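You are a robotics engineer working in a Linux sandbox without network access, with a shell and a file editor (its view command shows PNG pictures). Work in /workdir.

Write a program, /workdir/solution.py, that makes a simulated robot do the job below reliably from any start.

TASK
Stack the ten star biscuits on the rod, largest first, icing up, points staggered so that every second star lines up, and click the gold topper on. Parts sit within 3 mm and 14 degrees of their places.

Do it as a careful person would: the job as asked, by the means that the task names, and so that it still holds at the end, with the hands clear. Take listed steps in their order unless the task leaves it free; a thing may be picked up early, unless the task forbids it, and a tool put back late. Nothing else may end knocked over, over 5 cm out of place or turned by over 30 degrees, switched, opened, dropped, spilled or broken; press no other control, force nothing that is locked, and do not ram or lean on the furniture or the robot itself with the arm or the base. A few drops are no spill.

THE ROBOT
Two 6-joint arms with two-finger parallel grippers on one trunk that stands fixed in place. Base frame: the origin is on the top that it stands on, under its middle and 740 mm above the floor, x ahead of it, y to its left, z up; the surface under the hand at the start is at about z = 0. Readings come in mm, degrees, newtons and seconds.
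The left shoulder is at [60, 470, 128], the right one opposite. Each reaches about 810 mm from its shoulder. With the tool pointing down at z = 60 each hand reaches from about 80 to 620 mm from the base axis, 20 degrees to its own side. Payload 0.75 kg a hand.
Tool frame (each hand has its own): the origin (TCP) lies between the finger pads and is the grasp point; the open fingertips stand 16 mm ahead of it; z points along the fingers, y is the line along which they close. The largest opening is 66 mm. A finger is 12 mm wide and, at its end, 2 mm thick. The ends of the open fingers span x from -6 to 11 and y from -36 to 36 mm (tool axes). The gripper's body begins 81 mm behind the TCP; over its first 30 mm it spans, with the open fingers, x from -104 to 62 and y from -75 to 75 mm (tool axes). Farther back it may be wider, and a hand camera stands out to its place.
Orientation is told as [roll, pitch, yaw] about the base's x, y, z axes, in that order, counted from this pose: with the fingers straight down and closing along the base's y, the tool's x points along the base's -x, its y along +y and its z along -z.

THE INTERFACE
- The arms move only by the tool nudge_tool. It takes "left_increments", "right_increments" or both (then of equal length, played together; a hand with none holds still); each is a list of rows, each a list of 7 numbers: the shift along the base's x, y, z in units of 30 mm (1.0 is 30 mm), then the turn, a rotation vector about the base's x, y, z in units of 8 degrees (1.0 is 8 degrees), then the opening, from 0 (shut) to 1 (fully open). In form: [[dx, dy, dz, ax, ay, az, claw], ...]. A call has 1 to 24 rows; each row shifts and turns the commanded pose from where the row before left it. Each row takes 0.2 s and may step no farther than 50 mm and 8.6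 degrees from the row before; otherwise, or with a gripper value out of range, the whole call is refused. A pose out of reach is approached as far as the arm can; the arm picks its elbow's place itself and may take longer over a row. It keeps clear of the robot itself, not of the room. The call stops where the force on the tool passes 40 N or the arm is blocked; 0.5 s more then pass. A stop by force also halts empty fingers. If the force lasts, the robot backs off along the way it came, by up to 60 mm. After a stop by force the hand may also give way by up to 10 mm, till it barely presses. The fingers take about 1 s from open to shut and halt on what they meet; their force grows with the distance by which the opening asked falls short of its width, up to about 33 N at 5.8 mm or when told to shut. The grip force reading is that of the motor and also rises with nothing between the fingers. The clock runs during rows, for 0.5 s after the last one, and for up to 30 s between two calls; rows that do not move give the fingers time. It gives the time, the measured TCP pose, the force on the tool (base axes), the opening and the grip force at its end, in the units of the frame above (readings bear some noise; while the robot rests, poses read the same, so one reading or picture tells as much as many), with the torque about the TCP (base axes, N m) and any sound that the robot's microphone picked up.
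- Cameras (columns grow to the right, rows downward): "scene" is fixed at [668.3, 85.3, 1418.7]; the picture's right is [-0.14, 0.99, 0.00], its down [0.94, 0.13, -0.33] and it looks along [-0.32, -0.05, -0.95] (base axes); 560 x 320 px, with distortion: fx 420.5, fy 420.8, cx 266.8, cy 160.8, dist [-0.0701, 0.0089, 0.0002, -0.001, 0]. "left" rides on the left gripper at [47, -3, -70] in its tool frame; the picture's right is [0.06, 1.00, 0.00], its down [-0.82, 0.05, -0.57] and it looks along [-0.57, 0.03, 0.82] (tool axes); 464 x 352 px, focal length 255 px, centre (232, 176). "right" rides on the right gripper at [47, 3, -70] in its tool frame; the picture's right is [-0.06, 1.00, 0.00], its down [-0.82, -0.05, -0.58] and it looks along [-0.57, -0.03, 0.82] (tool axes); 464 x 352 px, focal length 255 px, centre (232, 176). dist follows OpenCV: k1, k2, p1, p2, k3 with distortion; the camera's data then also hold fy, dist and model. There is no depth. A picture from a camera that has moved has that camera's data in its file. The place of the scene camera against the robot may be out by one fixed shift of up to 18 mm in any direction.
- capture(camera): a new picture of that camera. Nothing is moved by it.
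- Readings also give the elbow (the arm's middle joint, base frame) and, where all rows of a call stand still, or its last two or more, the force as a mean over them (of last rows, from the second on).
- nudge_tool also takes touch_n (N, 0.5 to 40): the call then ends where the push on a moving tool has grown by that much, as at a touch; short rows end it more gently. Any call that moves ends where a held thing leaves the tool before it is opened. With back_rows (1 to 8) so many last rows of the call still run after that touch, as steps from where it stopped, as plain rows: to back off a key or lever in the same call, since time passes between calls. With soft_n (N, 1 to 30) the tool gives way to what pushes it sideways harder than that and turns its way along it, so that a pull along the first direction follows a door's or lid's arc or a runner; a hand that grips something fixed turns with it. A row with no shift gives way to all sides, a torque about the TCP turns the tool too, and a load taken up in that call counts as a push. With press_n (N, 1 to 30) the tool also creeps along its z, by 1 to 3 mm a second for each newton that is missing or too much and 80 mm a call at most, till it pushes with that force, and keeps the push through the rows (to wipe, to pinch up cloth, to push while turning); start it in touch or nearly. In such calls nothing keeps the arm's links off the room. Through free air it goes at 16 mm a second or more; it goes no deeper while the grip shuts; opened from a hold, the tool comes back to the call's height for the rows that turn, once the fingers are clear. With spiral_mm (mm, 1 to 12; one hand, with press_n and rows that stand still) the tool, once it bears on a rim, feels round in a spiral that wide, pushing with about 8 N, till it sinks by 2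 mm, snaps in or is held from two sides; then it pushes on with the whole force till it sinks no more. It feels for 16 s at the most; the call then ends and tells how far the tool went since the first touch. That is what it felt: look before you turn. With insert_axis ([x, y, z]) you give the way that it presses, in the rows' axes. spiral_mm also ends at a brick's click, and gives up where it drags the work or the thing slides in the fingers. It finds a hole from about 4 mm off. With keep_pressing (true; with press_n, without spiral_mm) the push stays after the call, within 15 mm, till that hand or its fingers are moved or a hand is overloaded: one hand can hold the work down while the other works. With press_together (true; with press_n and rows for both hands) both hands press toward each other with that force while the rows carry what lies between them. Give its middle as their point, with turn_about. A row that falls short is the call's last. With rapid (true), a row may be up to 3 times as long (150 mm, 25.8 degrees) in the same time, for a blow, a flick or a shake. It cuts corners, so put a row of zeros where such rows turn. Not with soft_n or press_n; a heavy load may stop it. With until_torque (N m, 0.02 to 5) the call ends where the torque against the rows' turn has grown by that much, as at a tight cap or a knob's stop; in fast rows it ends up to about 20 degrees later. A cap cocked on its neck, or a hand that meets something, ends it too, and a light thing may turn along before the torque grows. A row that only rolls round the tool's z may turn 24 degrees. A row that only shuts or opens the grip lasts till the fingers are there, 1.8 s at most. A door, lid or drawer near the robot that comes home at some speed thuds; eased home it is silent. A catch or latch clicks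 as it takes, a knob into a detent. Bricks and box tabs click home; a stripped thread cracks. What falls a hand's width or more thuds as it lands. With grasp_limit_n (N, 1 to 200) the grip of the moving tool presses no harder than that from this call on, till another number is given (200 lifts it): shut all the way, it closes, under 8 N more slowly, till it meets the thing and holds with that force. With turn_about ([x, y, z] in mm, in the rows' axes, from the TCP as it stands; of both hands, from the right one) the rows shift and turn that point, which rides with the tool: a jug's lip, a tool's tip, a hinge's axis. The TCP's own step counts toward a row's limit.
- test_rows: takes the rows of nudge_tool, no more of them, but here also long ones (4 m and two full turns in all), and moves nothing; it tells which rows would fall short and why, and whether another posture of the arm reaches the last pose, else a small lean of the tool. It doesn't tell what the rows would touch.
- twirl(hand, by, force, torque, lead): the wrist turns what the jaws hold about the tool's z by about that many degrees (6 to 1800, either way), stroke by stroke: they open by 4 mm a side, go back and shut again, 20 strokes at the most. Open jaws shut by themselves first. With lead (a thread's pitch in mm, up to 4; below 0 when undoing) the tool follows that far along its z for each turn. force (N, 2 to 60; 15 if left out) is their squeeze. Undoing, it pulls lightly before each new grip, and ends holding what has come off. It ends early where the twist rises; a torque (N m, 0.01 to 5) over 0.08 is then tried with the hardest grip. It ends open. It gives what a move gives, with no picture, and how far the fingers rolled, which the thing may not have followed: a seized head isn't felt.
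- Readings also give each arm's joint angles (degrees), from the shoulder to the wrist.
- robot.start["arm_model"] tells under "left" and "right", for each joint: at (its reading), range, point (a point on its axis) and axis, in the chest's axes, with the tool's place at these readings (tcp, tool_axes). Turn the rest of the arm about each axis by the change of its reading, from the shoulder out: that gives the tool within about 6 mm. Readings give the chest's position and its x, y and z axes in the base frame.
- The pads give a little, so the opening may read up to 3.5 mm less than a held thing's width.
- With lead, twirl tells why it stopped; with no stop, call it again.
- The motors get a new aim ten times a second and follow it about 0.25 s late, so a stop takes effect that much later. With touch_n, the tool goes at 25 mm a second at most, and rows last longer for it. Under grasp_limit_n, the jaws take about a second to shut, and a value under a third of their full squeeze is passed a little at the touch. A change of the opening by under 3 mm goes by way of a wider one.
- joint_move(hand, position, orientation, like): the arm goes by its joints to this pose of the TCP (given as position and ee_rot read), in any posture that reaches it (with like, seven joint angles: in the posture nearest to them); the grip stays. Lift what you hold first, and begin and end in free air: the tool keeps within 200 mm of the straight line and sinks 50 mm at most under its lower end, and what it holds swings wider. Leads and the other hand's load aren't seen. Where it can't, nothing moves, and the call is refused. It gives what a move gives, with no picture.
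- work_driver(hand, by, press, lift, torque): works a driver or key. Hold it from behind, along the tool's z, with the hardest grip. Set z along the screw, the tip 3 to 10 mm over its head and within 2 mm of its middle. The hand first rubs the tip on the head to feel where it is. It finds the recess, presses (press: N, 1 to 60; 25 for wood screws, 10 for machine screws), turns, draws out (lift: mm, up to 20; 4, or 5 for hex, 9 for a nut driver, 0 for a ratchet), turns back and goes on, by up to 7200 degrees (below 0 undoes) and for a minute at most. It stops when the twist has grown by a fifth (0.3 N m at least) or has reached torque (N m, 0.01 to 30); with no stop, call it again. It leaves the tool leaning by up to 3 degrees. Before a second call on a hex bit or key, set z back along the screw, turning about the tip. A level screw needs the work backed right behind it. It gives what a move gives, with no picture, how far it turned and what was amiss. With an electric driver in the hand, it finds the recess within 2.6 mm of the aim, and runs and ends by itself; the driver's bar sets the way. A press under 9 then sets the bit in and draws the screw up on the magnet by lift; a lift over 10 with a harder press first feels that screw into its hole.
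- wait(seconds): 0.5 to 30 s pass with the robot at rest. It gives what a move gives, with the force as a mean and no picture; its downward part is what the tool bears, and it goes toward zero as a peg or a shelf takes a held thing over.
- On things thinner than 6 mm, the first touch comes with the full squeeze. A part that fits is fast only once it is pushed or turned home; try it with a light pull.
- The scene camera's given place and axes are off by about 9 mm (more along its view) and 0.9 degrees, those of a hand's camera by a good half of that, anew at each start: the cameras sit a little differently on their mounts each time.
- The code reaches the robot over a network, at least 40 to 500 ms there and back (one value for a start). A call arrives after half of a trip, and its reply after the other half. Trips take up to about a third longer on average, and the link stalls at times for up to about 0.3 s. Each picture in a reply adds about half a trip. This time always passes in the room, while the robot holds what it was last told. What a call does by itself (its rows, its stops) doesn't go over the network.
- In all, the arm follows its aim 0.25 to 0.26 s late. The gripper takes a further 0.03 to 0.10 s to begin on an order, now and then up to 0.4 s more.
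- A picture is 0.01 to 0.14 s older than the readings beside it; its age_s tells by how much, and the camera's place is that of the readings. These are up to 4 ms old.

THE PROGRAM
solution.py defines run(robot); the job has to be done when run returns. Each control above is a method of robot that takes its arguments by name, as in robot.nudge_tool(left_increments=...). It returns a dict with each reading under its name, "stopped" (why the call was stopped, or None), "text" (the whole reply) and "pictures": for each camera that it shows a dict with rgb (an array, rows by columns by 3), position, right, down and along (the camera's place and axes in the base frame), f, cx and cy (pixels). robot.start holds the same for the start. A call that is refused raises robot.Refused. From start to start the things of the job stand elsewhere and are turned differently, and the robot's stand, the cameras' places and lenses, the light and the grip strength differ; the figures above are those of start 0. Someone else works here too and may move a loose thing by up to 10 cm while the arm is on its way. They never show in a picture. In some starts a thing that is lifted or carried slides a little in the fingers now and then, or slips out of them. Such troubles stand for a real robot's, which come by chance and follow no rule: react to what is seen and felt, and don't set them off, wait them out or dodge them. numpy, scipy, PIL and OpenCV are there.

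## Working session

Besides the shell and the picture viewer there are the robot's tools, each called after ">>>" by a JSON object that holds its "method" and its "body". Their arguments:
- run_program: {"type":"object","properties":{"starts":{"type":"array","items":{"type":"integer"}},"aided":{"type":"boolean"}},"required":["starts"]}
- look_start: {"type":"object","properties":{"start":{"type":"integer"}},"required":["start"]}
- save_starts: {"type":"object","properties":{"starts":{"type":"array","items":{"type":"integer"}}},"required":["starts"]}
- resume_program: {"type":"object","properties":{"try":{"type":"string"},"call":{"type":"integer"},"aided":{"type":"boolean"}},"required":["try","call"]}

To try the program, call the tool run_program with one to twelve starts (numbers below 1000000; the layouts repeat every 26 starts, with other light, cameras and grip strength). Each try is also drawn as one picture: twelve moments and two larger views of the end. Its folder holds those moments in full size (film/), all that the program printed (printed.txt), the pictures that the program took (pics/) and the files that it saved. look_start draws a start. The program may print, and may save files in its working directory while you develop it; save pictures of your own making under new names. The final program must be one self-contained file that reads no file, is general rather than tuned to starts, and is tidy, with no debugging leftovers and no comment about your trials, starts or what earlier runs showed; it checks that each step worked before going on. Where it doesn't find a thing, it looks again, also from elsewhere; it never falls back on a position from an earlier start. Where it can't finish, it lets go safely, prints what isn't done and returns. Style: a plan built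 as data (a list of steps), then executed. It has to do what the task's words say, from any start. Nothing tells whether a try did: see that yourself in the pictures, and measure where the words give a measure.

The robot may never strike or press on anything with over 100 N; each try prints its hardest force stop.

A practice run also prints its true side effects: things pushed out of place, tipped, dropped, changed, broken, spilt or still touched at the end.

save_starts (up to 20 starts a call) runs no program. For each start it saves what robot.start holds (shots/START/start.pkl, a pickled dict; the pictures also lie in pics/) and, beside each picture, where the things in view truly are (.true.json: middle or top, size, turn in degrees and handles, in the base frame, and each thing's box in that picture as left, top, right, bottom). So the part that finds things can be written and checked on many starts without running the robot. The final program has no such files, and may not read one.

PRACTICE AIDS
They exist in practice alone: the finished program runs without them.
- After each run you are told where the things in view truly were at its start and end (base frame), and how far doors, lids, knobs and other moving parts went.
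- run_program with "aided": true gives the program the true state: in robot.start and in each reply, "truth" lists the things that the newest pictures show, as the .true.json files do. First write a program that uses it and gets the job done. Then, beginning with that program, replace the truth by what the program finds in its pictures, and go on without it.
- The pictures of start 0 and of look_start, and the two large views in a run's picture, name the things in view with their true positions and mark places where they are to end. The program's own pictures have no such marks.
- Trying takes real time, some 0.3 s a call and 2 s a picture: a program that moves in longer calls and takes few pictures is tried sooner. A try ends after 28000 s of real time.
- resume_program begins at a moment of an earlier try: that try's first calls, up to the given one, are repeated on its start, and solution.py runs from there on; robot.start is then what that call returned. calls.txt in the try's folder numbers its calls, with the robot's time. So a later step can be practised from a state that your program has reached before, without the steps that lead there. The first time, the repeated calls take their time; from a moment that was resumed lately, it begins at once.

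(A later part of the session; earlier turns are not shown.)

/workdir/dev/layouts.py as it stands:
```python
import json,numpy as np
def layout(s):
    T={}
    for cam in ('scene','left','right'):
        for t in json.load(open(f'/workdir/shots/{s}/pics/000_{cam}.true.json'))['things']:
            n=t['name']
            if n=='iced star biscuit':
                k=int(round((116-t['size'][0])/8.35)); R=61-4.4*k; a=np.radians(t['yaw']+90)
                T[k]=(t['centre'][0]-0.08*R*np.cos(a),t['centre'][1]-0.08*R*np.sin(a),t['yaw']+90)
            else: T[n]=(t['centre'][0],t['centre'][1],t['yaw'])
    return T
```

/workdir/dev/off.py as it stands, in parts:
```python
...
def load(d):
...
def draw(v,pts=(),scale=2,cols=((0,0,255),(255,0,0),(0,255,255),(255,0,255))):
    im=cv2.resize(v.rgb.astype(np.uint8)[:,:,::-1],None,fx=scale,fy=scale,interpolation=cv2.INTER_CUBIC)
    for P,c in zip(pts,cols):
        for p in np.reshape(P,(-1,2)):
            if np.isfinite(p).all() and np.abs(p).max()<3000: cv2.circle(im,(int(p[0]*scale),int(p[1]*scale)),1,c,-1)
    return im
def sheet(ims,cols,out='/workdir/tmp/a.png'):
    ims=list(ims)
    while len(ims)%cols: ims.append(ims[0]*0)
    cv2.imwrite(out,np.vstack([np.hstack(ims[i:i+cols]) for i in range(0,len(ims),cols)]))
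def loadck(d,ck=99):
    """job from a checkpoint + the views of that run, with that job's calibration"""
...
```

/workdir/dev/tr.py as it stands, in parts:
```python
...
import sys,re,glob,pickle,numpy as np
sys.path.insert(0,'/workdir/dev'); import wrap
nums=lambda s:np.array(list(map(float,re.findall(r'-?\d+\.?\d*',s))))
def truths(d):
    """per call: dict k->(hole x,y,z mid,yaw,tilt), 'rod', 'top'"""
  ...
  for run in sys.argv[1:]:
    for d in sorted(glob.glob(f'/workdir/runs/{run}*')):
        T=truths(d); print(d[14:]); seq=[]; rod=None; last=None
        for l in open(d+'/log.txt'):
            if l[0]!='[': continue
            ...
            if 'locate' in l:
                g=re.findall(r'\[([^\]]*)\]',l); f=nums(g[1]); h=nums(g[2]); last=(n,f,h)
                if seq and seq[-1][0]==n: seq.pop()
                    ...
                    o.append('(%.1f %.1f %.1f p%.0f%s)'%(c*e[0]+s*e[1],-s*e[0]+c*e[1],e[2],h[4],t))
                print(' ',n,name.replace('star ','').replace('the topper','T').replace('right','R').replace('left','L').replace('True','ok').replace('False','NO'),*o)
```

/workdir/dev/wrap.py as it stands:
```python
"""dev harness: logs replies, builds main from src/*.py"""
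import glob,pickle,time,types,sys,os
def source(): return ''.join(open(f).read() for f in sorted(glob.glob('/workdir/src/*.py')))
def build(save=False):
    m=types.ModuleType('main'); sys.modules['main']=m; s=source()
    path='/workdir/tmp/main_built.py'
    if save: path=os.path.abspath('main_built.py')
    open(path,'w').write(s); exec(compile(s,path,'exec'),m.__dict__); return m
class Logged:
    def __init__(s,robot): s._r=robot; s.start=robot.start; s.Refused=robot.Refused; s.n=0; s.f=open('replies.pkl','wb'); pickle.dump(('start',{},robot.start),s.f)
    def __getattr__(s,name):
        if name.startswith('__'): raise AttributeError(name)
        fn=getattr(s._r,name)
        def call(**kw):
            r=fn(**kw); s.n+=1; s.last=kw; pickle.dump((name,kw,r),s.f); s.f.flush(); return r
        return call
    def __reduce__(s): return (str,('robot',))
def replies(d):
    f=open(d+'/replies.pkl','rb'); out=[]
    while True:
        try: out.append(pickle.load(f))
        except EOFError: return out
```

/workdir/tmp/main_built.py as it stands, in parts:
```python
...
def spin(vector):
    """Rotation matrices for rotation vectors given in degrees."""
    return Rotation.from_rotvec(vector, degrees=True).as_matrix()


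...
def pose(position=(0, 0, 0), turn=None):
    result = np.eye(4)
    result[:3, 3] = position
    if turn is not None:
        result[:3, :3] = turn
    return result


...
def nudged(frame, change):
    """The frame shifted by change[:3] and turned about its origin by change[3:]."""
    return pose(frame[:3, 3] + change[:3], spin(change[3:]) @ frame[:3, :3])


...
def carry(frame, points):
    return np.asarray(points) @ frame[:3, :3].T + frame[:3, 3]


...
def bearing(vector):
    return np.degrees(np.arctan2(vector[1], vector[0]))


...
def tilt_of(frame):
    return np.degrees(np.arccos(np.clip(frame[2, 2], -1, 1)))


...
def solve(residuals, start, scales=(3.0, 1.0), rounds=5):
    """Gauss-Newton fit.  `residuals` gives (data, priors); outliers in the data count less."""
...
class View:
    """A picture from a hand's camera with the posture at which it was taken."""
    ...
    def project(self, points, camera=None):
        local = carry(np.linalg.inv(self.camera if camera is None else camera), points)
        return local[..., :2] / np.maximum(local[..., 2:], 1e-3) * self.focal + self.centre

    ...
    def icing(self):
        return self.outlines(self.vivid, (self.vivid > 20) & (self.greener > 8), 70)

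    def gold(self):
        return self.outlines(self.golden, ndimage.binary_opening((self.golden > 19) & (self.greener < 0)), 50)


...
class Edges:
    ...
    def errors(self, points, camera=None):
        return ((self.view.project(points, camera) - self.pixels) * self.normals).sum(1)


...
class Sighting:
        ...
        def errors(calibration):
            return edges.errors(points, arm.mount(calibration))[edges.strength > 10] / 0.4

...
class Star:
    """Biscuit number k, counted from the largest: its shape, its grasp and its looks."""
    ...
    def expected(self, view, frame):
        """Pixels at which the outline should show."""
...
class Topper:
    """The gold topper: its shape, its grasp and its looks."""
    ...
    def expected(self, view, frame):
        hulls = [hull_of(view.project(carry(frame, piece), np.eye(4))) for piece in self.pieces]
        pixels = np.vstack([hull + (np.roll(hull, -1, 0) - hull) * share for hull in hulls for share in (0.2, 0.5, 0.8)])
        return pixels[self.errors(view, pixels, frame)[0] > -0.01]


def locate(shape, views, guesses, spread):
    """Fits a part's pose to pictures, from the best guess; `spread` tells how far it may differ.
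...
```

```bash
cd /workdir && cat > tmp/u1.py <<'E'
import sys; sys.path.insert(0,'/workdir/dev')
from tr import *
np.set_printoptions(precision=2,suppress=True,linewidth=170)
rows=[]
for run in sys.argv[1:]:
  for d in sorted(glob.glob(f'/workdir/runs/{run}*')):
    T=truths(d); fresh=False
    for l in open(d+'/log.txt'):
        if l[0]!='[': continue
        n=int(l[1:l.index(']')])
        if '  rod ' in l: tip=nums(l[l.index('rod ['):].split(']')[0]); fresh=n>60
        if 'locate' in l and fresh:
            fresh=False
            g=re.findall(r'\[([^\]]*)\]',l); f=nums(g[1]); h=nums(g[2]); name=l.split('locate')[1].split('[')[0].strip(); k='top' if 'topper' in name else int(name.split()[1])-1
            c,s=np.cos(np.radians(f[5])),np.sin(np.radians(f[5]))
            rod=next((T[i]['rod'] for i in range(n,-1,-1) if 'rod' in T[i]))
            if k not in T[n] or abs(h[4])>18 or np.hypot(*(f[:2]-tip[:2]))>10: continue
            e=f[:3]-tip-(T[n][k][:3]-rod[:3]-[0,0,76+(23 if k=='top' else 6)])
            rows.append((10 if k=='top' else k,int(d.split('start')[1]),c*e[0]+s*e[1],-s*e[0]+c*e[1],e[2],h[4],tip[2]-153))
rows=np.array(rows)
for k in range(11):
    r=rows[rows[:,0]==k]; print(k,len(r),'mean',r[:,2:5].mean(0),'sd',r[:,2:5].std(0),'along',r[:,2].round(1))
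mean=np.array([rows[rows[:,0]==k][:,2:5].mean(0) for k in range(11)])
res=rows[:,2:5]-mean[rows[:,0].astype(int)]
for s in np.unique(rows[:,1]):
    q=(rows[:,1]==s)&(rows[:,0]<10); print('start',s,res[q].mean(0),res[q].std(0),'small',res[q&(rows[:,0]>6)].mean(0))
E
python3 tmp/u1.py 043 2>/dev/null
```

```text
0 13 mean [-0.31  0.31 -0.23] sd [0.56 0.62 0.76] along [ 0.3  0.4 -0.9 -1.3 -1.  -0.3  0.1 -0.2 -0.7 -0.   0.6 -0.7 -0.4]
1 9 mean [ 0.25 -0.05 -0.61] sd [0.37 0.74 0.35] along [ 0.5  0.2  0.1  1.   0.6  0.2 -0.4 -0.   0.2]
2 7 mean [ 0.32  0.16 -0.73] sd [0.47 0.69 0.54] along [ 0.1  0.2  0.6  1.   0.5  0.4 -0.6]
3 7 mean [-0.03  0.26 -0.4 ] sd [0.65 0.8  0.34] along [ 0.3  0.9 -0.4 -1.4  0.2  0.3 -0.1]
4 6 mean [ 0.7   0.35 -1.  ] sd [0.52 0.12 0.5 ] along [ 0.4 -0.2  1.3  1.2  0.9  0.7]
5 7 mean [ 0.43  0.35 -0.69] sd [0.15 0.59 0.46] along [0.4 0.7 0.3 0.3 0.4 0.3 0.6]
6 7 mean [ 1.39  0.19 -1.09] sd [0.63 0.58 0.54] along [0.9 1.6 2.5 1.7 1.3 1.4 0.3]
7 7 mean [ 1.17  0.06 -1.14] sd [0.64 0.35 0.45] along [1.3 1.3 0.1 0.4 1.8 2.  1.3]
8 9 mean [ 2.63  0.18 -1.85] sd [0.87 0.3  0.47] along [2.7 0.7 3.9 3.4 2.7 2.1 2.4 2.6 3.3]
9 7 mean [ 1.95 -0.17 -1.37] sd [0.77 0.43 0.65] along [2.6 2.5 0.7 2.7 2.5 1.5 1.1]
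10 12 mean [-1.93  0.61  2.28] sd [2.09 0.74 2.21] along [ 1.1 -1.4  0.2 -1.  -0.2 -1.  -5.2 -5.5 -4.5 -3.2 -2.  -0.7]
start 0.0 [ 0.11 -0.13  0.17] [0.37 0.3  0.31] small [0.31 0.02 0.01]
start 3.0 [-0.82  1.2  -0.96] [0.18 0.41 0.23] small [nan nan nan]
start 4.0 [0.08 0.03 0.09] [0.62 0.65 0.59] small [0.02 0.2  0.02]
start 5.0 [ 0.2   0.   -0.05] [0.4  0.39 0.54] small [ 0.18  0.12 -0.27]
start 6.0 [-0.06 -0.12 -0.13] [0.39 0.47 0.38] small [ 0.07  0.14 -0.11]
start 8.0 [-0.21 -0.1   0.19] [0.51 0.55 0.59] small [-0.04 -0.12  0.23]
start 10.0 [-0.02  0.34  0.04] [0.81 0.64 0.52] small [-0.42 -0.12 -0.13]
start 21.0 [ 0.04 -0.21 -0.11] [0.79 0.51 0.53] small [-0.07 -0.15  0.13]
```

```bash
cd /workdir && cat > tmp/u2.py <<'E'
import sys; sys.path.insert(0,'/workdir/dev')
from off import *
from tr import nums
import re,glob
out=[]
for d in sorted(glob.glob('/workdir/runs/043*')):
    job,views=loadck(d.split('/')[-1]); 
    from tr import truths
    T=truths(d); fresh=False
    for l in open(d+'/log.txt'):
        if l[0]!='[': continue
        n=int(l[1:l.index(']')])
        if '  rod ' in l: tip=nums(l[l.index('rod ['):].split(']')[0]); fresh=n>60
        if 'locate' in l and fresh:
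            fresh=False
            g=re.findall(r'\[([^\]]*)\]',l); f=nums(g[1]); h=nums(g[2]); name=l.split('locate')[1].split('[')[0].strip(); k='top' if 'topper' in name else int(name.split()[1])-1
            rod=next((T[i]['rod'] for i in range(n,-1,-1) if 'rod' in T[i]))
            if k not in T[n] or np.hypot(*(f[:2]-tip[:2]))>10: continue
            v=views[n]; F=m.pose(f[:3],m.spin([f[3],f[4],0])@m.spin([0,0,f[5]]))
            true=tip+(T[n][k][:3]-rod[:3]-[0,0,76+(23 if k=='top' else 6)])
            out.append(dict(d=d[14:],n=n,k=k,side=v.arm.side,rgb=v.rgb.astype(np.uint8),f=v.focal,c=v.centre,camera=v.camera,tool=v.tool,F=F,true=true,T=T[n][k],width=v.width,tip=tip))
    del views
pickle.dump(out,open('/workdir/tmp/hand.pkl','wb')); print(len(out))
E
python3 tmp/u2.py && cat > tmp/hv.py <<'E'
import sys; sys.path.insert(0,'/workdir/dev')
from off import *
D=pickle.load(open('/workdir/tmp/hand.pkl','rb'))
class A:
    def __init__(s,e): s.e=e; s.width=e['width']
    def tool(s,a): return s.e['tool']
    def mount(s): return np.linalg.inv(s.e['tool'])@s.e['camera']
def view(e): return m.View(A(e),dict(rgb=e['rgb'],f=e['f'],cx=e['c'][0],cy=e['c'][1]),None)
def crop(v,pts,centre,half=55,scale=4):
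    im=draw(v,pts,scale); c=(np.array(centre)*scale).astype(int); h=half*scale
    im=cv2.copyMakeBorder(im,h,h,h,h,0); return im[c[1]:c[1]+2*h,c[0]:c[0]+2*h]
E
cat > tmp/u3.py <<'E'
from hv import *
ims=[]
for e in [e for e in D if e['k']==8][:3]+[e for e in D if e['k']==9][:3]:
    v=view(e); s=m.Star(e['k']); F,sh=m.locate(s,[v],[e['F']],s.play)
    o=np.vstack([a for a,_ in v.icing()])
    ims.append(crop(v,[s.expected(v,np.linalg.inv(v.camera)@F),o[::3]],v.project(m.carry(F,[0,0,12])),50,5))
sheet(ims,3)
E
cd tmp && python3 u3.py
```

```text
94
```

View /workdir/tmp/a.png

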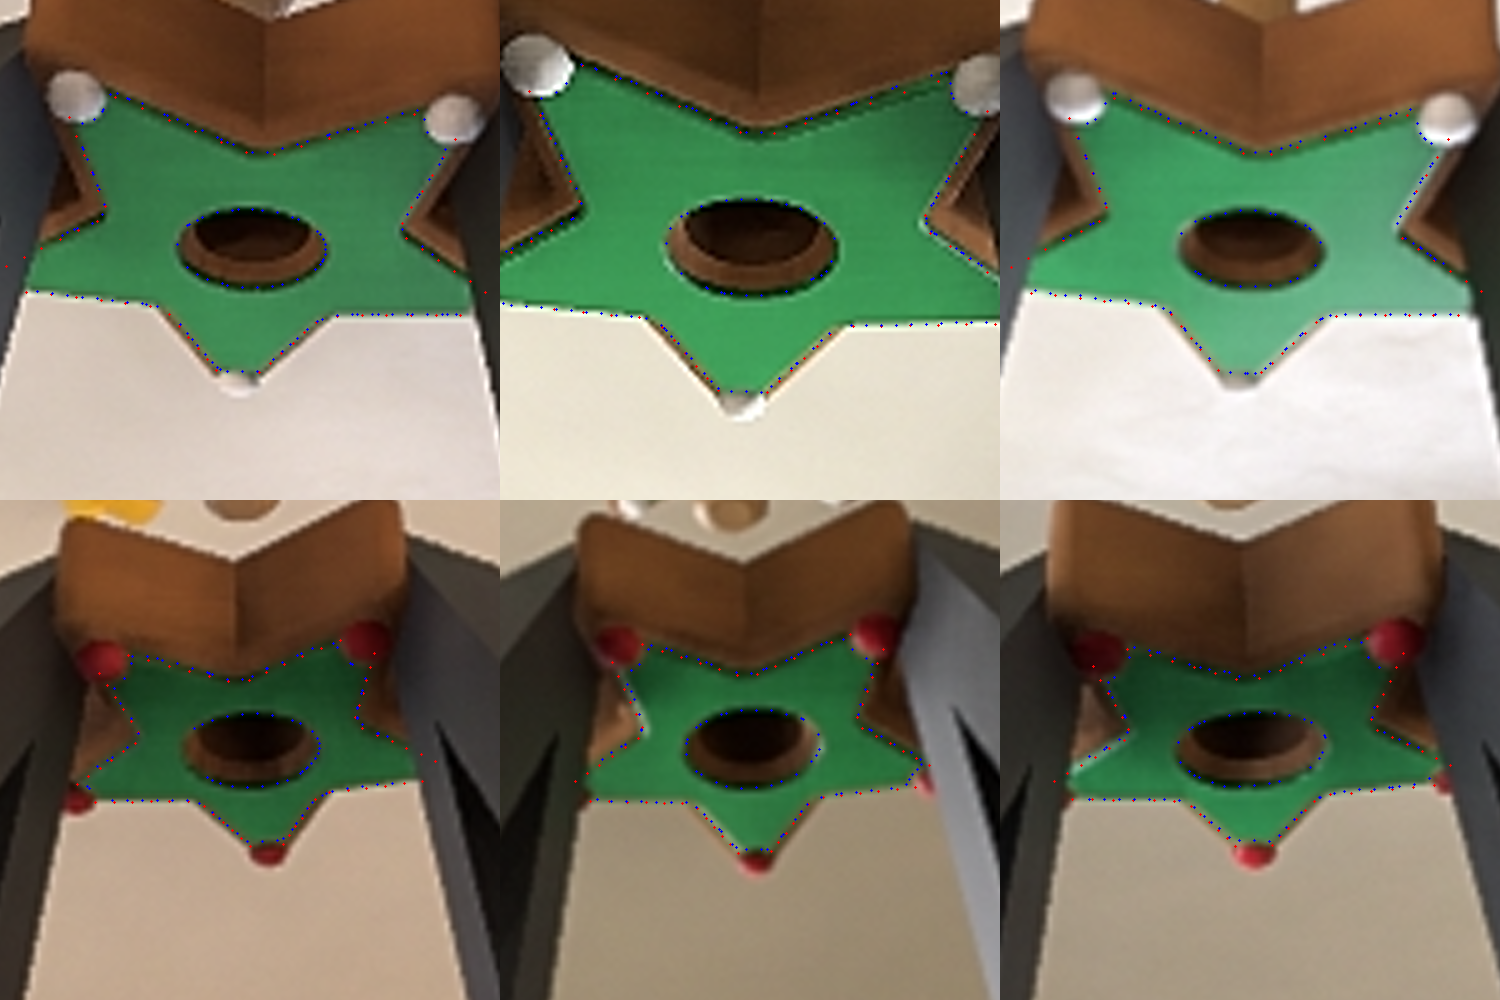

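```bash
cd /workdir/tmp && cat > u4.py <<'E'
from hv import *
from scipy.optimize import least_squares
def prep(e):
    v=view(e); s=m.Star(e['k']); F,sh=m.locate(s,[v],[e['F']],s.play)
    o=np.vstack([a for a,_ in v.icing()]); inv=np.linalg.inv(v.camera); err,sure=s.errors(v,o,inv@F)
    o=o[(np.abs(err)<1.2)&sure]; return v,s,F,o[::1+len(o)//250],inv,sh
for k in range(10):
    E=[e for e in D if e['k']==k]; P=[prep(e) for e in E]; keep=[i for i,p in enumerate(P) if p[5]>0.8 and np.linalg.norm(p[2][:3,3]-E[i]['true'])<5]
    E=[E[i] for i in keep][:8]; P=[P[i] for i in keep][:8]
    res=[]
    for free in ([1,0,0,0,0],[1,1,1,1,1]):
        free=np.array(free)
        def r(x):
            p=x[:5]*free; out=[x[:5]*1e-3]
            m.FLANK=np.radians(24.5+p[1]); m.ICING_HOLE=5.55+p[2]; m.ICING_THICK=.35+p[4]
            for i,(e,(v,s,F,o,inv,_)) in enumerate(zip(E,P)):
                s.notch=m.ICING_NOTCH[k]+p[0]; G=m.nudged(F,x[5+6*i:11+6*i])
                out+=[(s.errors(v,o,inv@G)[0]+0.1-p[3])/0.4,(G[:3,3]-e['true'])/0.6]
            return np.concatenate(out)
        x=m.solve(lambda x:(r(x),[]),np.zeros(5+6*len(E)),(2.,),4); rr=r(x); res.append((x[:5]*free,np.sqrt(np.mean(np.minimum(rr**2,4)))*.4))
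    m.FLANK=np.radians(24.5); m.ICING_HOLE=5.55; m.ICING_THICK=.35
    print(k,len(E),'notch only %.3f rms %.3f'%(res[0][0][0],res[0][1]),'| notch,flank,hole,blur,thick',res[1][0],'rms %.3f'%res[1][1],flush=True)
E
OMP_NUM_THREADS=1 python3 u4.py
```

```text
0 8 notch only 0.141 rms 0.204 | notch,flank,hole,blur,thick [ 0.17  0.24 -0.3  -0.94  0.8 ] rms 0.170
1 8 notch only -0.077 rms 0.225 | notch,flank,hole,blur,thick [ 0.01  0.17 -0.27 -0.92  0.75] rms 0.191
2 7 notch only -0.215 rms 0.254 | notch,flank,hole,blur,thick [ 0.14  0.14 -0.38 -1.17  0.58] rms 0.205
3 7 notch only -0.090 rms 0.246 | notch,flank,hole,blur,thick [ 0.37  0.29 -0.38 -1.3   0.79] rms 0.201
4 7 notch only -0.421 rms 0.254 | notch,flank,hole,blur,thick [-0.02  0.06 -0.14 -1.17  0.81] rms 0.215
5 7 notch only -0.256 rms 0.250 | notch,flank,hole,blur,thick [ 0.29  0.23 -0.31 -1.37  0.89] rms 0.213
6 7 notch only -0.279 rms 0.259 | notch,flank,hole,blur,thick [ 0.36  0.31 -0.6  -1.85  1.  ] rms 0.211
7 7 notch only -0.341 rms 0.281 | notch,flank,hole,blur,thick [ 0.53  0.11 -0.62 -2.13  1.12] rms 0.226
8 8 notch only -0.472 rms 0.271 | notch,flank,hole,blur,thick [ 0.13  0.75 -0.38 -1.45  0.68] rms 0.239
9 7 notch only -0.364 rms 0.285 | notch,flank,hole,blur,thick [ 0.38  1.63 -0.43 -1.74  1.04] rms 0.244
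```

```bash
cd /workdir/tmp && cat > u5.py <<'E'
from hv import *
def prep(e):
    v=view(e); s=m.Star(e['k']); F,sh=m.locate(s,[v],[e['F']],s.play)
    o=np.vstack([a for a,_ in v.icing()]); inv=np.linalg.inv(v.camera); err,sure=s.errors(v,o,inv@F)
    o=o[(np.abs(err)<1.2)&sure]; return v,s,F,o[::1+len(o)//250],inv,sh
E=[e for e in D if e['k']!='top']; P=[prep(e) for e in E]
keep=[i for i,p in enumerate(P) if p[5]>0.8 and np.linalg.norm(p[2][:3,3]-E[i]['true'])<5]; E=[E[i] for i in keep]; P=[P[i] for i in keep]
def setp(p,s):
    m.FLANK=np.radians(24.5+p[2]+p[7]*s.k); m.ICING_HOLE=5.55+p[3]; m.ICING_THICK=.35+p[5]; s.notch=m.ICING_NOTCH[s.k]+p[0]+p[1]*s.k
    return 0.1-p[4]-p[6]*(s.k%2)
def ri(p,x,i,truth=True):
    v,s,F,o,inv,_=P[i]; b=setp(p,s); G=m.nudged(F,x)
    return np.r_[(s.errors(v,o,inv@G)[0]+b)/0.4,(G[:3,3]+[0,0,0]-E[i]['true']-[0,0,p[8]])/0.5*truth]
def fit(free):
    free=np.array(free,bool); p=np.zeros(9); X=np.zeros((len(E),6))
    for it in range(5):
        S=np.eye(free.sum())*1e-3; g=np.zeros(free.sum()); st=[]
        for i in range(len(E)):
            r=ri(p,X[i],i); w=1/(1+(r/2)**2); w[-3:]=3
            A=np.array([ri(p+d*1e-4,X[i],i)-r for d in np.eye(9)[free]]).T/1e-4; B=np.array([ri(p,X[i]+d*1e-4,i)-r for d in np.eye(6)]).T/1e-4
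            Bi=np.linalg.inv(B.T@(B*w[:,None])); AB=A.T@(B*w[:,None])
            S+=A.T@(A*w[:,None])-AB@Bi@AB.T; g+=A.T@(w*r)-AB@Bi@(B.T@(w*r)); st.append((Bi,AB,B.T@(w*r)))
        d=-np.linalg.solve(S,g); p[free]+=d
        for i,(Bi,AB,b) in enumerate(st): X[i]-=Bi@(b+AB.T@d)
    out=[];rms=[]
    for i,e in enumerate(E):
        x=m.solve(lambda x:(ri(p,x,i,False),[]),X[i],(1.,),4); G=m.nudged(P[i][2],x); rms.append(np.sqrt(np.mean(np.minimum(ri(p,x,i,False)**2,4)))*.4)
        out.append(np.r_[e['k'],m.spin([0,0,-m.bearing(G[:3,0])])@(G[:3,3]-e['true'])])
    out=np.array(out); print('p',p.round(3).tolist(),'rms %.3f'%np.mean(rms)); print('  along by k',np.array([out[out[:,0]==k,1].mean() for k in range(10)]),'z',np.array([out[out[:,0]==k,3].mean() for k in range(10)]).round(1),'sd',out[:,1:].std(0),flush=True)
fit([1,1,0,0,0,0,0,0,1]); fit([1,1,1,1,1,1,0,0,1]); fit([1,1,1,1,1,1,1,1,1]); fit([1,1,1,1,0,1,0,0,1])
E
OMP_NUM_THREADS=1 python3 u5.py
```

```text
p [0.016, -0.045, 0.0, 0.0, 0.0, 0.0, 0.0, 0.0, -0.274] rms 0.247
  along by k [-0.27  0.18  0.06 -0.47  0.12 -0.45  0.17 -0.32  0.43 -0.84] z [-0.3 -0.6 -0.6 -0.1 -0.7 -0.1 -0.3  0.  -0.3  0.6] sd [0.64 0.59 0.62]
p [0.271, -0.037, 0.197, -0.253, -1.018, 0.622, 0.0, 0.0, 0.052] rms 0.219
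  along by k [-0.18  0.24  0.36 -0.36  0.29 -0.42  0.19 -0.3   0.72 -0.71] z [ 0.1 -0.2 -0.3  0.2 -0.4  0.3  0.1  0.4 -0.2  0.8] sd [0.64 0.59 0.63]
p [0.288, -0.039, 0.203, -0.257, -1.098, 0.645, 0.102, 0.003, 0.069] rms 0.219
  along by k [-0.2   0.36  0.31 -0.26  0.18 -0.33  0.05 -0.25  0.53 -0.65] z [ 0.1 -0.2 -0.3  0.2 -0.3  0.2  0.2  0.3 -0.   0.8] sd [0.6  0.59 0.62]
p [0.017, -0.043, -0.035, 0.046, 0.0, 0.004, 0.0, 0.0, -0.33] rms 0.246
  along by k [-0.22  0.24  0.13 -0.39  0.2  -0.34  0.31 -0.1   0.63 -0.49] z [-0.3 -0.6 -0.6 -0.2 -0.7 -0.1 -0.4 -0.1 -0.4  0.3] sd [0.63 0.59 0.59]
```

```bash
cd /workdir/tmp && cat > u6.py <<'E'
from hv import *
ims=[]
for e in [e for e in D if e['k']=='top'][:12]:
    v=view(e); s=m.Topper(); F=e['F']
    o=np.vstack([a for a,_ in v.gold()])
    G=m.pose(e['true'],F[:3,:3])
    im=crop(v,[s.expected(v,np.linalg.inv(v.camera)@F),o[::3]],v.project(m.carry(F,[0,0,22])),62,3)
    cv2.putText(im,'%s %d tilt %s'%(e['d'][4:],e['n'],e['T'][4]),(5,18),0,.55,(0,0,255),2); ims.append(im)
    print(e['d'],e['n'],m.spin([0,0,-m.bearing(F[:3,0])])@(F[:3,3]-e['true']),'tilt',e['T'][4],'est',m.tilt_of(F).round(1),e['width'])
sheet(ims,4)
E
python3 u6.py
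```

```text
043_start0 463 [ 1.15 -0.4  -0.02] tilt 0.0 est 0.5 9.1
043_start10 431 [-1.36 -0.27  1.82] tilt 1.0 est 0.4 9.1
043_start21 548 [ 0.21 -0.17  1.06] tilt 1.0 est 0.7 9.3
043_start4 618 [-0.96  1.29  1.58] tilt 0.0 est 0.4 9.2
043_start5 634 [-0.25 -0.09  0.87] tilt 0.0 est 0.2 9.3
043_start6 586 [-1.02  1.01 -0.02] tilt 1.0 est 0.6 9.3
043_start6 620 [-5.24  1.54  7.39] tilt 7.0 est 1.0 9.3
043_start6 781 [-5.51  1.13  4.81] tilt 6.0 est 0.7 9.3
043_start6 852 [-4.45  0.47  5.3 ] tilt 6.0 est 0.6 9.3
043_start6 888 [-3.16  1.4   2.  ] tilt 5.0 est 0.9 9.3
043_start6 921 [-1.96  1.54  1.35] tilt 4.0 est 1.0 9.3
043_start8 505 [-0.65 -0.11  1.17] tilt 1.0 est 0.8 8.8
```

View /workdir/tmp/a.png

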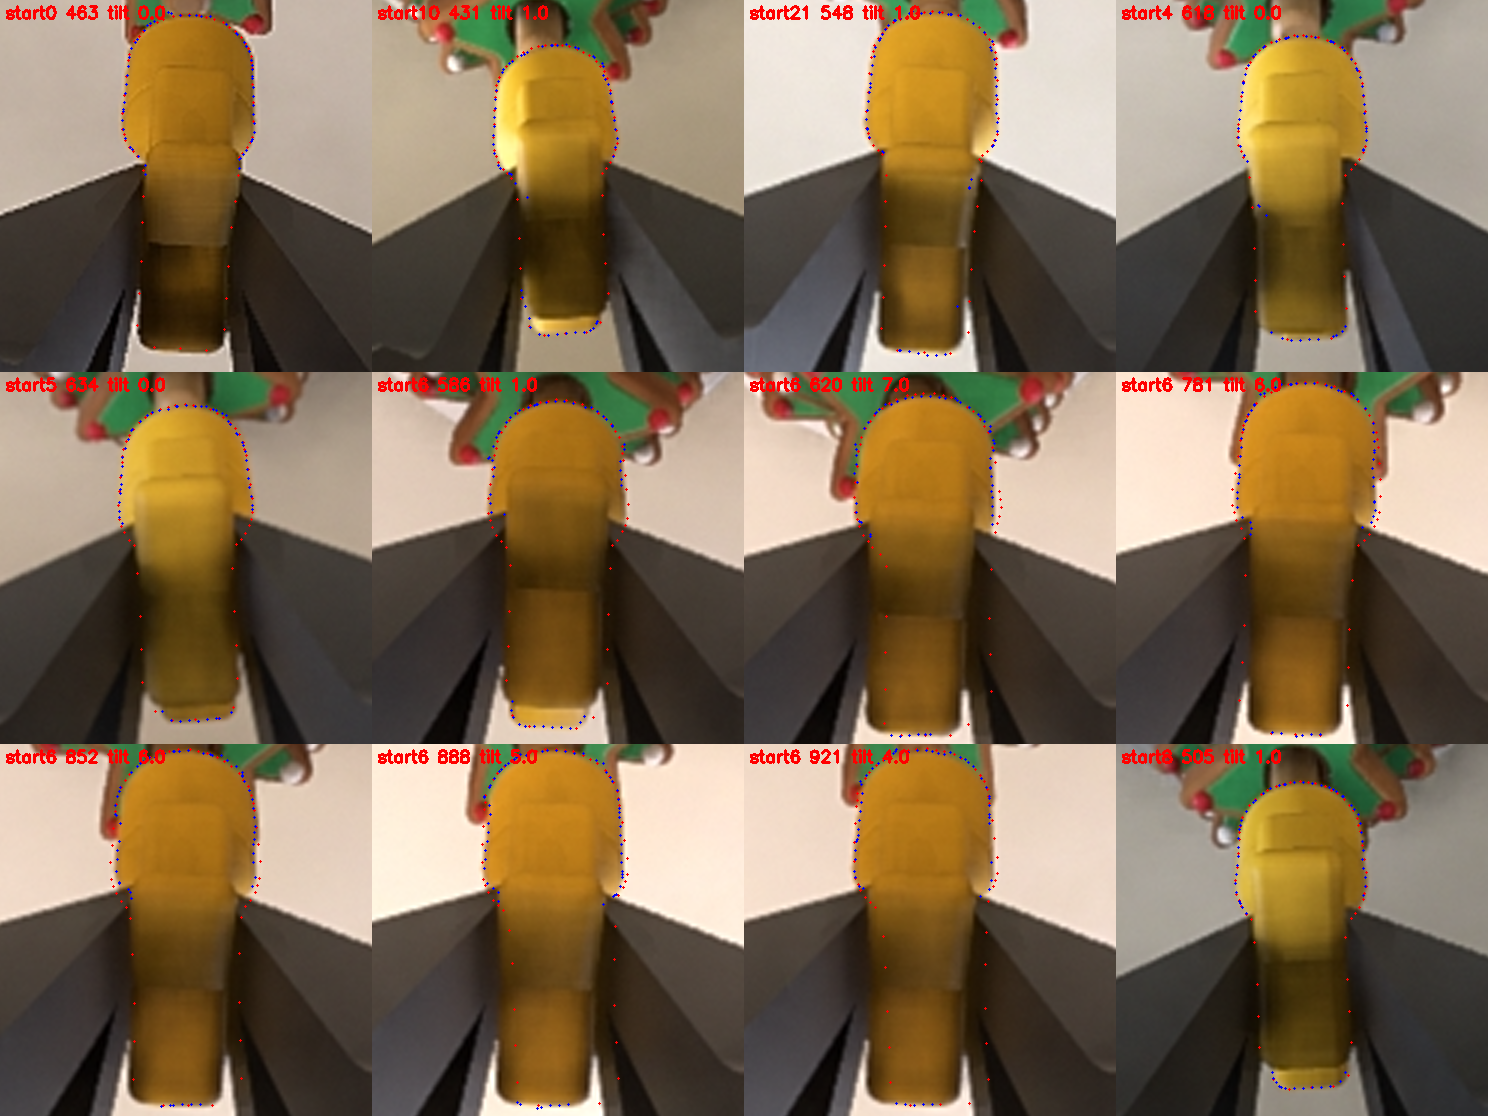

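```bash
cd /workdir && cat > dev/lt.py <<'E'
"""log with truth: lt.py RUN from to part"""
import sys; sys.path.insert(0,'/workdir/dev')
from tr import *
d=glob.glob(f'/workdir/runs/{sys.argv[1]}')[0]; a,b=int(sys.argv[2]),int(sys.argv[3]); k=sys.argv[4]; k=int(k) if k.isdigit() else k
T=truths(d); done=-1
for l in open(d+'/log.txt'):
    if l[0]!='[': continue
    n=int(l[1:l.index(']')])
    if a<=n<=b:
        s=re.sub(r' +',' ',l.rstrip()).replace('[ ','[').replace(' ]',']').replace(' locate','').replace('the topper','T')[:125]
        if 'locate' in l and n!=done:
            done=n; s+=' || '+' '.join('%g'%round(x,1) for x in T[n].get(k,[]))+' | '+' '.join('%g'%x for x in T[n].get('rod',[]))
        print(s)
E
python3 dev/lt.py 043_start6 572 628 top; python3 dev/lt.py 043_start6 925 945 top
```

```text
[574] T [94.3 178.3 -1.4 -0.1 0.5 -20.4] 1.00 in hand [23.8 -5.1 -102.9 -0.2 -11.4 -0.7] w 65.8 || 86 180 23 160 0 | 246 24 77 -51 0
[575] glide z=59.2 err [-0.7 -0.3 0.4 -0.4 0.1 -0.1] F [-0.3 -2.2 7.2]
[576] T [94.2 178.5 -0.8 0.3 0.9 -20.1] 1.00 in hand [13.2 0.7 -59. 0.3 -11.2 0.4] w 39.6 || 86 180 23 160 0 | 246 24 77 -51 0
[577] glide z=41.2 err [0.3 -0.1 -1.7 0.1 -0. -0.2] F [-0.5 -2.8 6.7]
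[577] plunge 0.0 err [0.3 -0. -0.2 0.1 -0. -0.2] F [-0.5 -2.8 6.7]
[578] grip 0.0 -> 9.3 25.3
[579] glide z=84.2 err [1.1 -0.8 0. -0. -0.2 -0.1] F [-1.2 0.2 -9.7]
[580] T [95.3 177.8 45.4 -0.1 -0.2 -20.1] 0.70 in hand [7.9 -0.1 -38. -0.2 -12.1 0.2] w 9.3 || 87 179 69 160 0 | 246 24 77 -51 0
[582] T [219.7 -5.9 167.3 0.6 1.4 -59.6] 0.87 in hand [6.7 -0.1 -36.4 -0.6 -12. 0.3] w 9.3 || 212 -6 189 120 1 | 246 24 77 -51 0
[584] T [291.9 42.4 168.7 -0.2 0.5 -59.8] 0.85 in hand [6.7 -0.2 -36.4 -0.8 -11.9 0.4] w 9.3 || 284 42 191 120 0 | 246 24 77 -51 0
[584] rod [254.13 24.01 155.22] share [0.86 0.84]
[585] glide z=207.2 err [-1.5 0.1 -4.3 0. 0.6 0.] F [-6. 15.6 -8.]
[586] T [252.5 27.4 167.2 0.5 0.4 -60.1] 0.78 in hand [5.2 -0. -35.5 -1. -11.9 0.3] w 9.3 || 244 26 188 120 1 | 246 24 77 -51 0
[587] plunge -5.5 err [-2.6 0.1 2. 0.2 1.7 -0.2] F [-4.3 11.7 -4.3]
[588] centre err [-0.2 -0.4 2.7 0.1 1.1 -0.2] q [68. 18. 73. -3. 79. 6.]
[589] plunge 2.5 err [1. -0.3 -0.8 0.2 1.2 -0.3] F [0.5 -3.2 13.]
[590] T [254.3 22.8 154.4 1.1 0.9 -60.4] 0.77 in hand [5.2 -0.2 -35.6 -1.4 -11.8 0.2] w 9.3 || 247 21 175 119 2 | 246 24 77 -51 0
[591] plunge 4.5 err [0.8 -0.2 -1.1 0.2 1.3 -0.2] F [-2.9 3.4 11.2]
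[592] T [254.2 22.8 154. 1.1 1.3 -60.6] 0.71 in hand [5.3 -0.4 -35.6 -1.8 -11.6 -0.] w 9.3 || 247 21 175 119 2 | 246 24 77 -51 0
[593] plunge 6.5 err [1.5 -0.6 -1.8 0.2 1.4 -0.2] F [-5.3 11.8 11.]
[594] T [253.5 23.9 155. 1.3 1.5 -60.7] 0.76 in hand [3.1 -0.1 -34.4 -1.8 -11.4 -0.3] w 9.3 || 247 21 174 120 5 | 246 24 77 -51 0
[594] PROBE T left False
[595] glide z=199.1 err [0.6 0.4 -4.1 0.1 0. -0.4] F [-2.2 6.9 -9.]
[596] glide z=204.5 err [1.5 0.1 -1. 0.1 0.1 -0.2] F [8.3 -18. 4.9]
[597] T [254.6 24.8 169.5 0.3 -0.1 -60.3] 0.57 in hand [2.6 0.3 -34.2 -1.7 -11.3 -0.3] w 9.3 || 247 22 189 120 5 | 246 24 77 -51 0
[597] T [254.6 24.8 169.5 0.5 -0. -60.3] 0.57 in hand [2.6 0.3 -34.3 -1.7 -11.2 -0.3] w 9.3
[598] plunge -5.5 err [0.9 -0. 0.8 0.5 1.7 -0.3] F [-0.8 0.2 2.4]
[601] centre err [0.1 0.2 1.1 0.4 1.9 -0.1] q [69. 19. 73. -4. 79. 7.]
[602] plunge 2.5 err [0.3 0.2 -0.6 0.4 2.1 -0.1] F [-0.2 -2. 9.9]
[603] T [253.9 24.7 155.1 1.8 1.1 -60.2] 0.67 in hand [2.1 0. -33.8 -2.2 -11.3 -0.5] w 9.3 || 247 21 174 120 7 | 246 24 77 -51 0
[603] T [253.9 24.7 155.1 1.7 1.1 -60.1] 0.67 in hand [2.1 0. -33.8 -2.2 -11.4 -0.3] w 9.3
[604] plunge 4.5 err [-1. -0.2 -7.1 0.4 2.9 -0.1] F [-4.7 9.9 2.8]
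[605] T [252.8 25.7 148.8 2.4 1.3 -60.3] 0.77 in hand [1.9 -0.1 -33.7 -2. -11.5 -0.6] w 9.3 || 246 21 167 120 8 | 246 24 77 -51 0
[605] PROBE T left True
[606] plunge 9.0 err [-1.5 -0.3 -7.7 0.1 2.9 -0.3] F [-3.6 8.5 6.3]
[607] plunge 10.5 err [-1.3 -0.3 -7.8 0.3 2.9 -0.4] F [-8.2 17.9 4.6]
[608] plunge 12.0 err [-1.4 -0.5 -7.8 0.3 3. -0.4] F [-4.8 13.8 11.9]
[609] plunge 13.5 err [-1.4 -0.4 -7.9 0.3 3.1 -0.3] F [-7. 17.8 9.9]
[610] plunge 15.0 err [-1.1 -0.4 -7.8 0.3 3.3 -0.3] F [-7.9 19. 14.4]
[611] plunge 16.5 err [-0.6 -0.4 -7.9 0.4 3.3 -0.3] F [-8.2 21.3 17.2]
[611] TROUBLE T does not click
[612] grip 0.0 -> 9.3 25.1
[613] T [252.9 25.3 148. 2.9 1.1 -60.3] 0.75 in hand [1.3 -0. -33.4 -1.9 -11.7 -0.5] w 9.3 || 247 20 166 120 10 | 246 24 77 -51 0
[614] glide z=202.7 err [2.5 -0.3 -14. 0.1 1.4 0.1] F [-7.1 17.5 -4.7]
[616] T [232.4 11.5 162.4 0.9 -0.3 -59.2] 0.61 in hand [1.9 -0. -33.8 -2.3 -11.6 -0.5] w 9.3 || 225 7 181 122 8 | 236 18 84 -51 8
[616] T [232.4 11.4 162.4 0.6 0.3 -59.2] 0.54 in hand [1.9 -0. -33.9 -3. -11.5 -0.4] w 9.3
[618] T [278.5 53.6 159.1 1.7 1.1 -60.6] 0.59 in hand [2.2 -0.3 -34. -2.2 -11.4 -0.3] w 9.3 || 272 50 178 120 8 | 245 24 77 -51 0
[618] T [278.5 53.6 159.1 1.7 0.9 -60.4] 0.59 in hand [2.2 -0.2 -34. -2. -11.5 -0.1] w 9.3
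[618] rod [253.18 22.99 150.01] share [0.59 0.81]
[619] glide z=198.8 err [-1.6 1.1 -4.2 0.1 0.8 -0.1] F [-5.8 16.5 -6.7]
[620] T [252.9 26.3 161.4 0.6 0.8 -60.1] 0.64 in hand [1.4 0. -33.6 -2.7 -11.4 -0.3] w 9.3 || 246 22 180 120 7 | 245 24 77 -51 0
[620] T [252.9 26.3 161.4 0.4 1.2 -60.] 0.57 in hand [1.5 -0. -33.6 -3.1 -11.3 -0.3] w 9.3
[621] plunge -5.5 err [-1.7 1.2 5.8 -0.1 1.3 -0.] F [1.2 -2.4 6.7]
[623] centre err [-0.4 0.3 6.1 0. 1. -0.1] q [69. 19. 73. -5. 78. 7.]
[624] plunge 2.5 err [-0.4 0. 5.5 0.1 1.1 -0.2] F [-5. 15.8 5.6]
[625] T [253.3 22.8 154.9 1.3 0.5 -59.9] 0.64 in hand [2.1 -0. -34.1 -2.5 -11.2 -0.] w 9.3 || 246 19 174 120 8 | 245 24 77 -51 0
[625] T [253.3 22.8 154.9 1.6 0.5 -59.7] 0.64 in hand [2.1 -0. -34.1 -2.4 -10.9 0.1] w 9.3
[625] PROBE T left False
[626] glide z=198.6 err [-0.3 -0.1 -2.7 0. 0.3 0.1] F [-1.9 3.3 -7.6]
[627] glide z=198.8 err [-0.4 -0.4 0.6 0. -0.1 -0.2] F [7.1 -18.2 5.9]
[628] T [252.7 23.1 166.1 -0.1 0.3 -60.2] 0.59 in hand [1.5 -0.1 -33.6 -2.9 -11. 0.] w 9.3 || 246 20 185 120 7 | 245 24 77 -51 0
[628] T [252.7 23. 166.1 -0.1 0.8 -60.1] 0.54 in hand [1.5 -0.1 -33.7 -3.3 -10.8 0.] w 9.3
[925] plunge 2.5 err [0.2 -0.6 -0.8 0.3 2.5 -0.2] F [-4.6 8.6 5.4]
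[926] T [252.9 21.2 153.3 2.5 0.7 -60.2] 0.75 in hand [0.9 -0.2 -35.6 -3.6 -2. 2.7] w 9.3 || 244 19 174 117 5 | 245 22 77 -50 0
[927] plunge 4.5 err [0.6 -0.7 -0.8 0.2 2.4 -0.2] F [-2.3 2.4 14.2]
[928] T [252.9 20.9 153.3 2.5 0.6 -60.1] 0.72 in hand [0.8 -0.2 -35.7 -3.5 -2. 2.7] w 9.3 || 244 19 174 117 5 | 245 22 77 -50 0
[928] PROBE T left False
[929] glide z=198.8 err [1.8 0.3 0.2 -0. -0.2 0.1] F [-0.9 3.8 -7.6]
[930] glide z=204.8 err [1.2 0.8 -0.5 -0.1 -0.1 -0.1] F [5.6 -16.1 4.]
[931] T [254. 22.8 168.1 0.1 0.6 -60.1] 0.61 in hand [1.2 -0.4 -36.1 -3.8 -1.6 2.7] w 9.3 || 245 22 190 117 4 | 245 22 77 -50 0
[931] T [254. 22.7 167.9 0.3 0.8 -60.1] 0.62 in hand [1.3 -0.4 -36.3 -3.9 -1.2 2.7] w 9.3
[932] plunge -5.5 err [-0.1 0.6 -0.5 -0.4 2.1 0.3] F [-3.7 10.8 -4.5]
[933] centre err [-0. -0. -0.5 -0.5 2.1 0.2] q [70. 12. 85. -7. 65. 6.]
[934] plunge 2.5 err [0.7 -0.7 -4.4 -0.5 2.4 0.2] F [0.4 -0.4 4.]
[935] T [252.5 22.6 150.3 2. 1.4 -59.9] 0.74 in hand [0.5 -0.3 -35.7 -3.7 -1.6 2.6] w 9.3 || 244 20 171 117 4 | 245 22 77 -50 0
[935] PROBE T left True
[936] HEARD snap
[936] plunge 9.0 err [-0.4 -0.4 -8.7 -0.4 2.8 0.1] F [-2.2 2.9 7.7]
[937] grip 40.0 -> 40.0 0.1
[938] glide z=193.6 err [-2. 0.8 0.5 0. 0.1 0.2] F [-0.3 0.8 -8.]
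[939] glide z=236.6 err [-0.1 -1.2 2.8 -0. -0.4 -0.2] F [0.7 1. -8.1]
[940] T [252.3 22.7 144.9 2.4 1.2 119.6] 0.94 in hand [21.7 -2. -93.1 -3.4 -1.8 -177.9] w 40.0 || 245 22 166 117 0 | 245 22 77 -50 0
[940] === step 12 withdraw []
```

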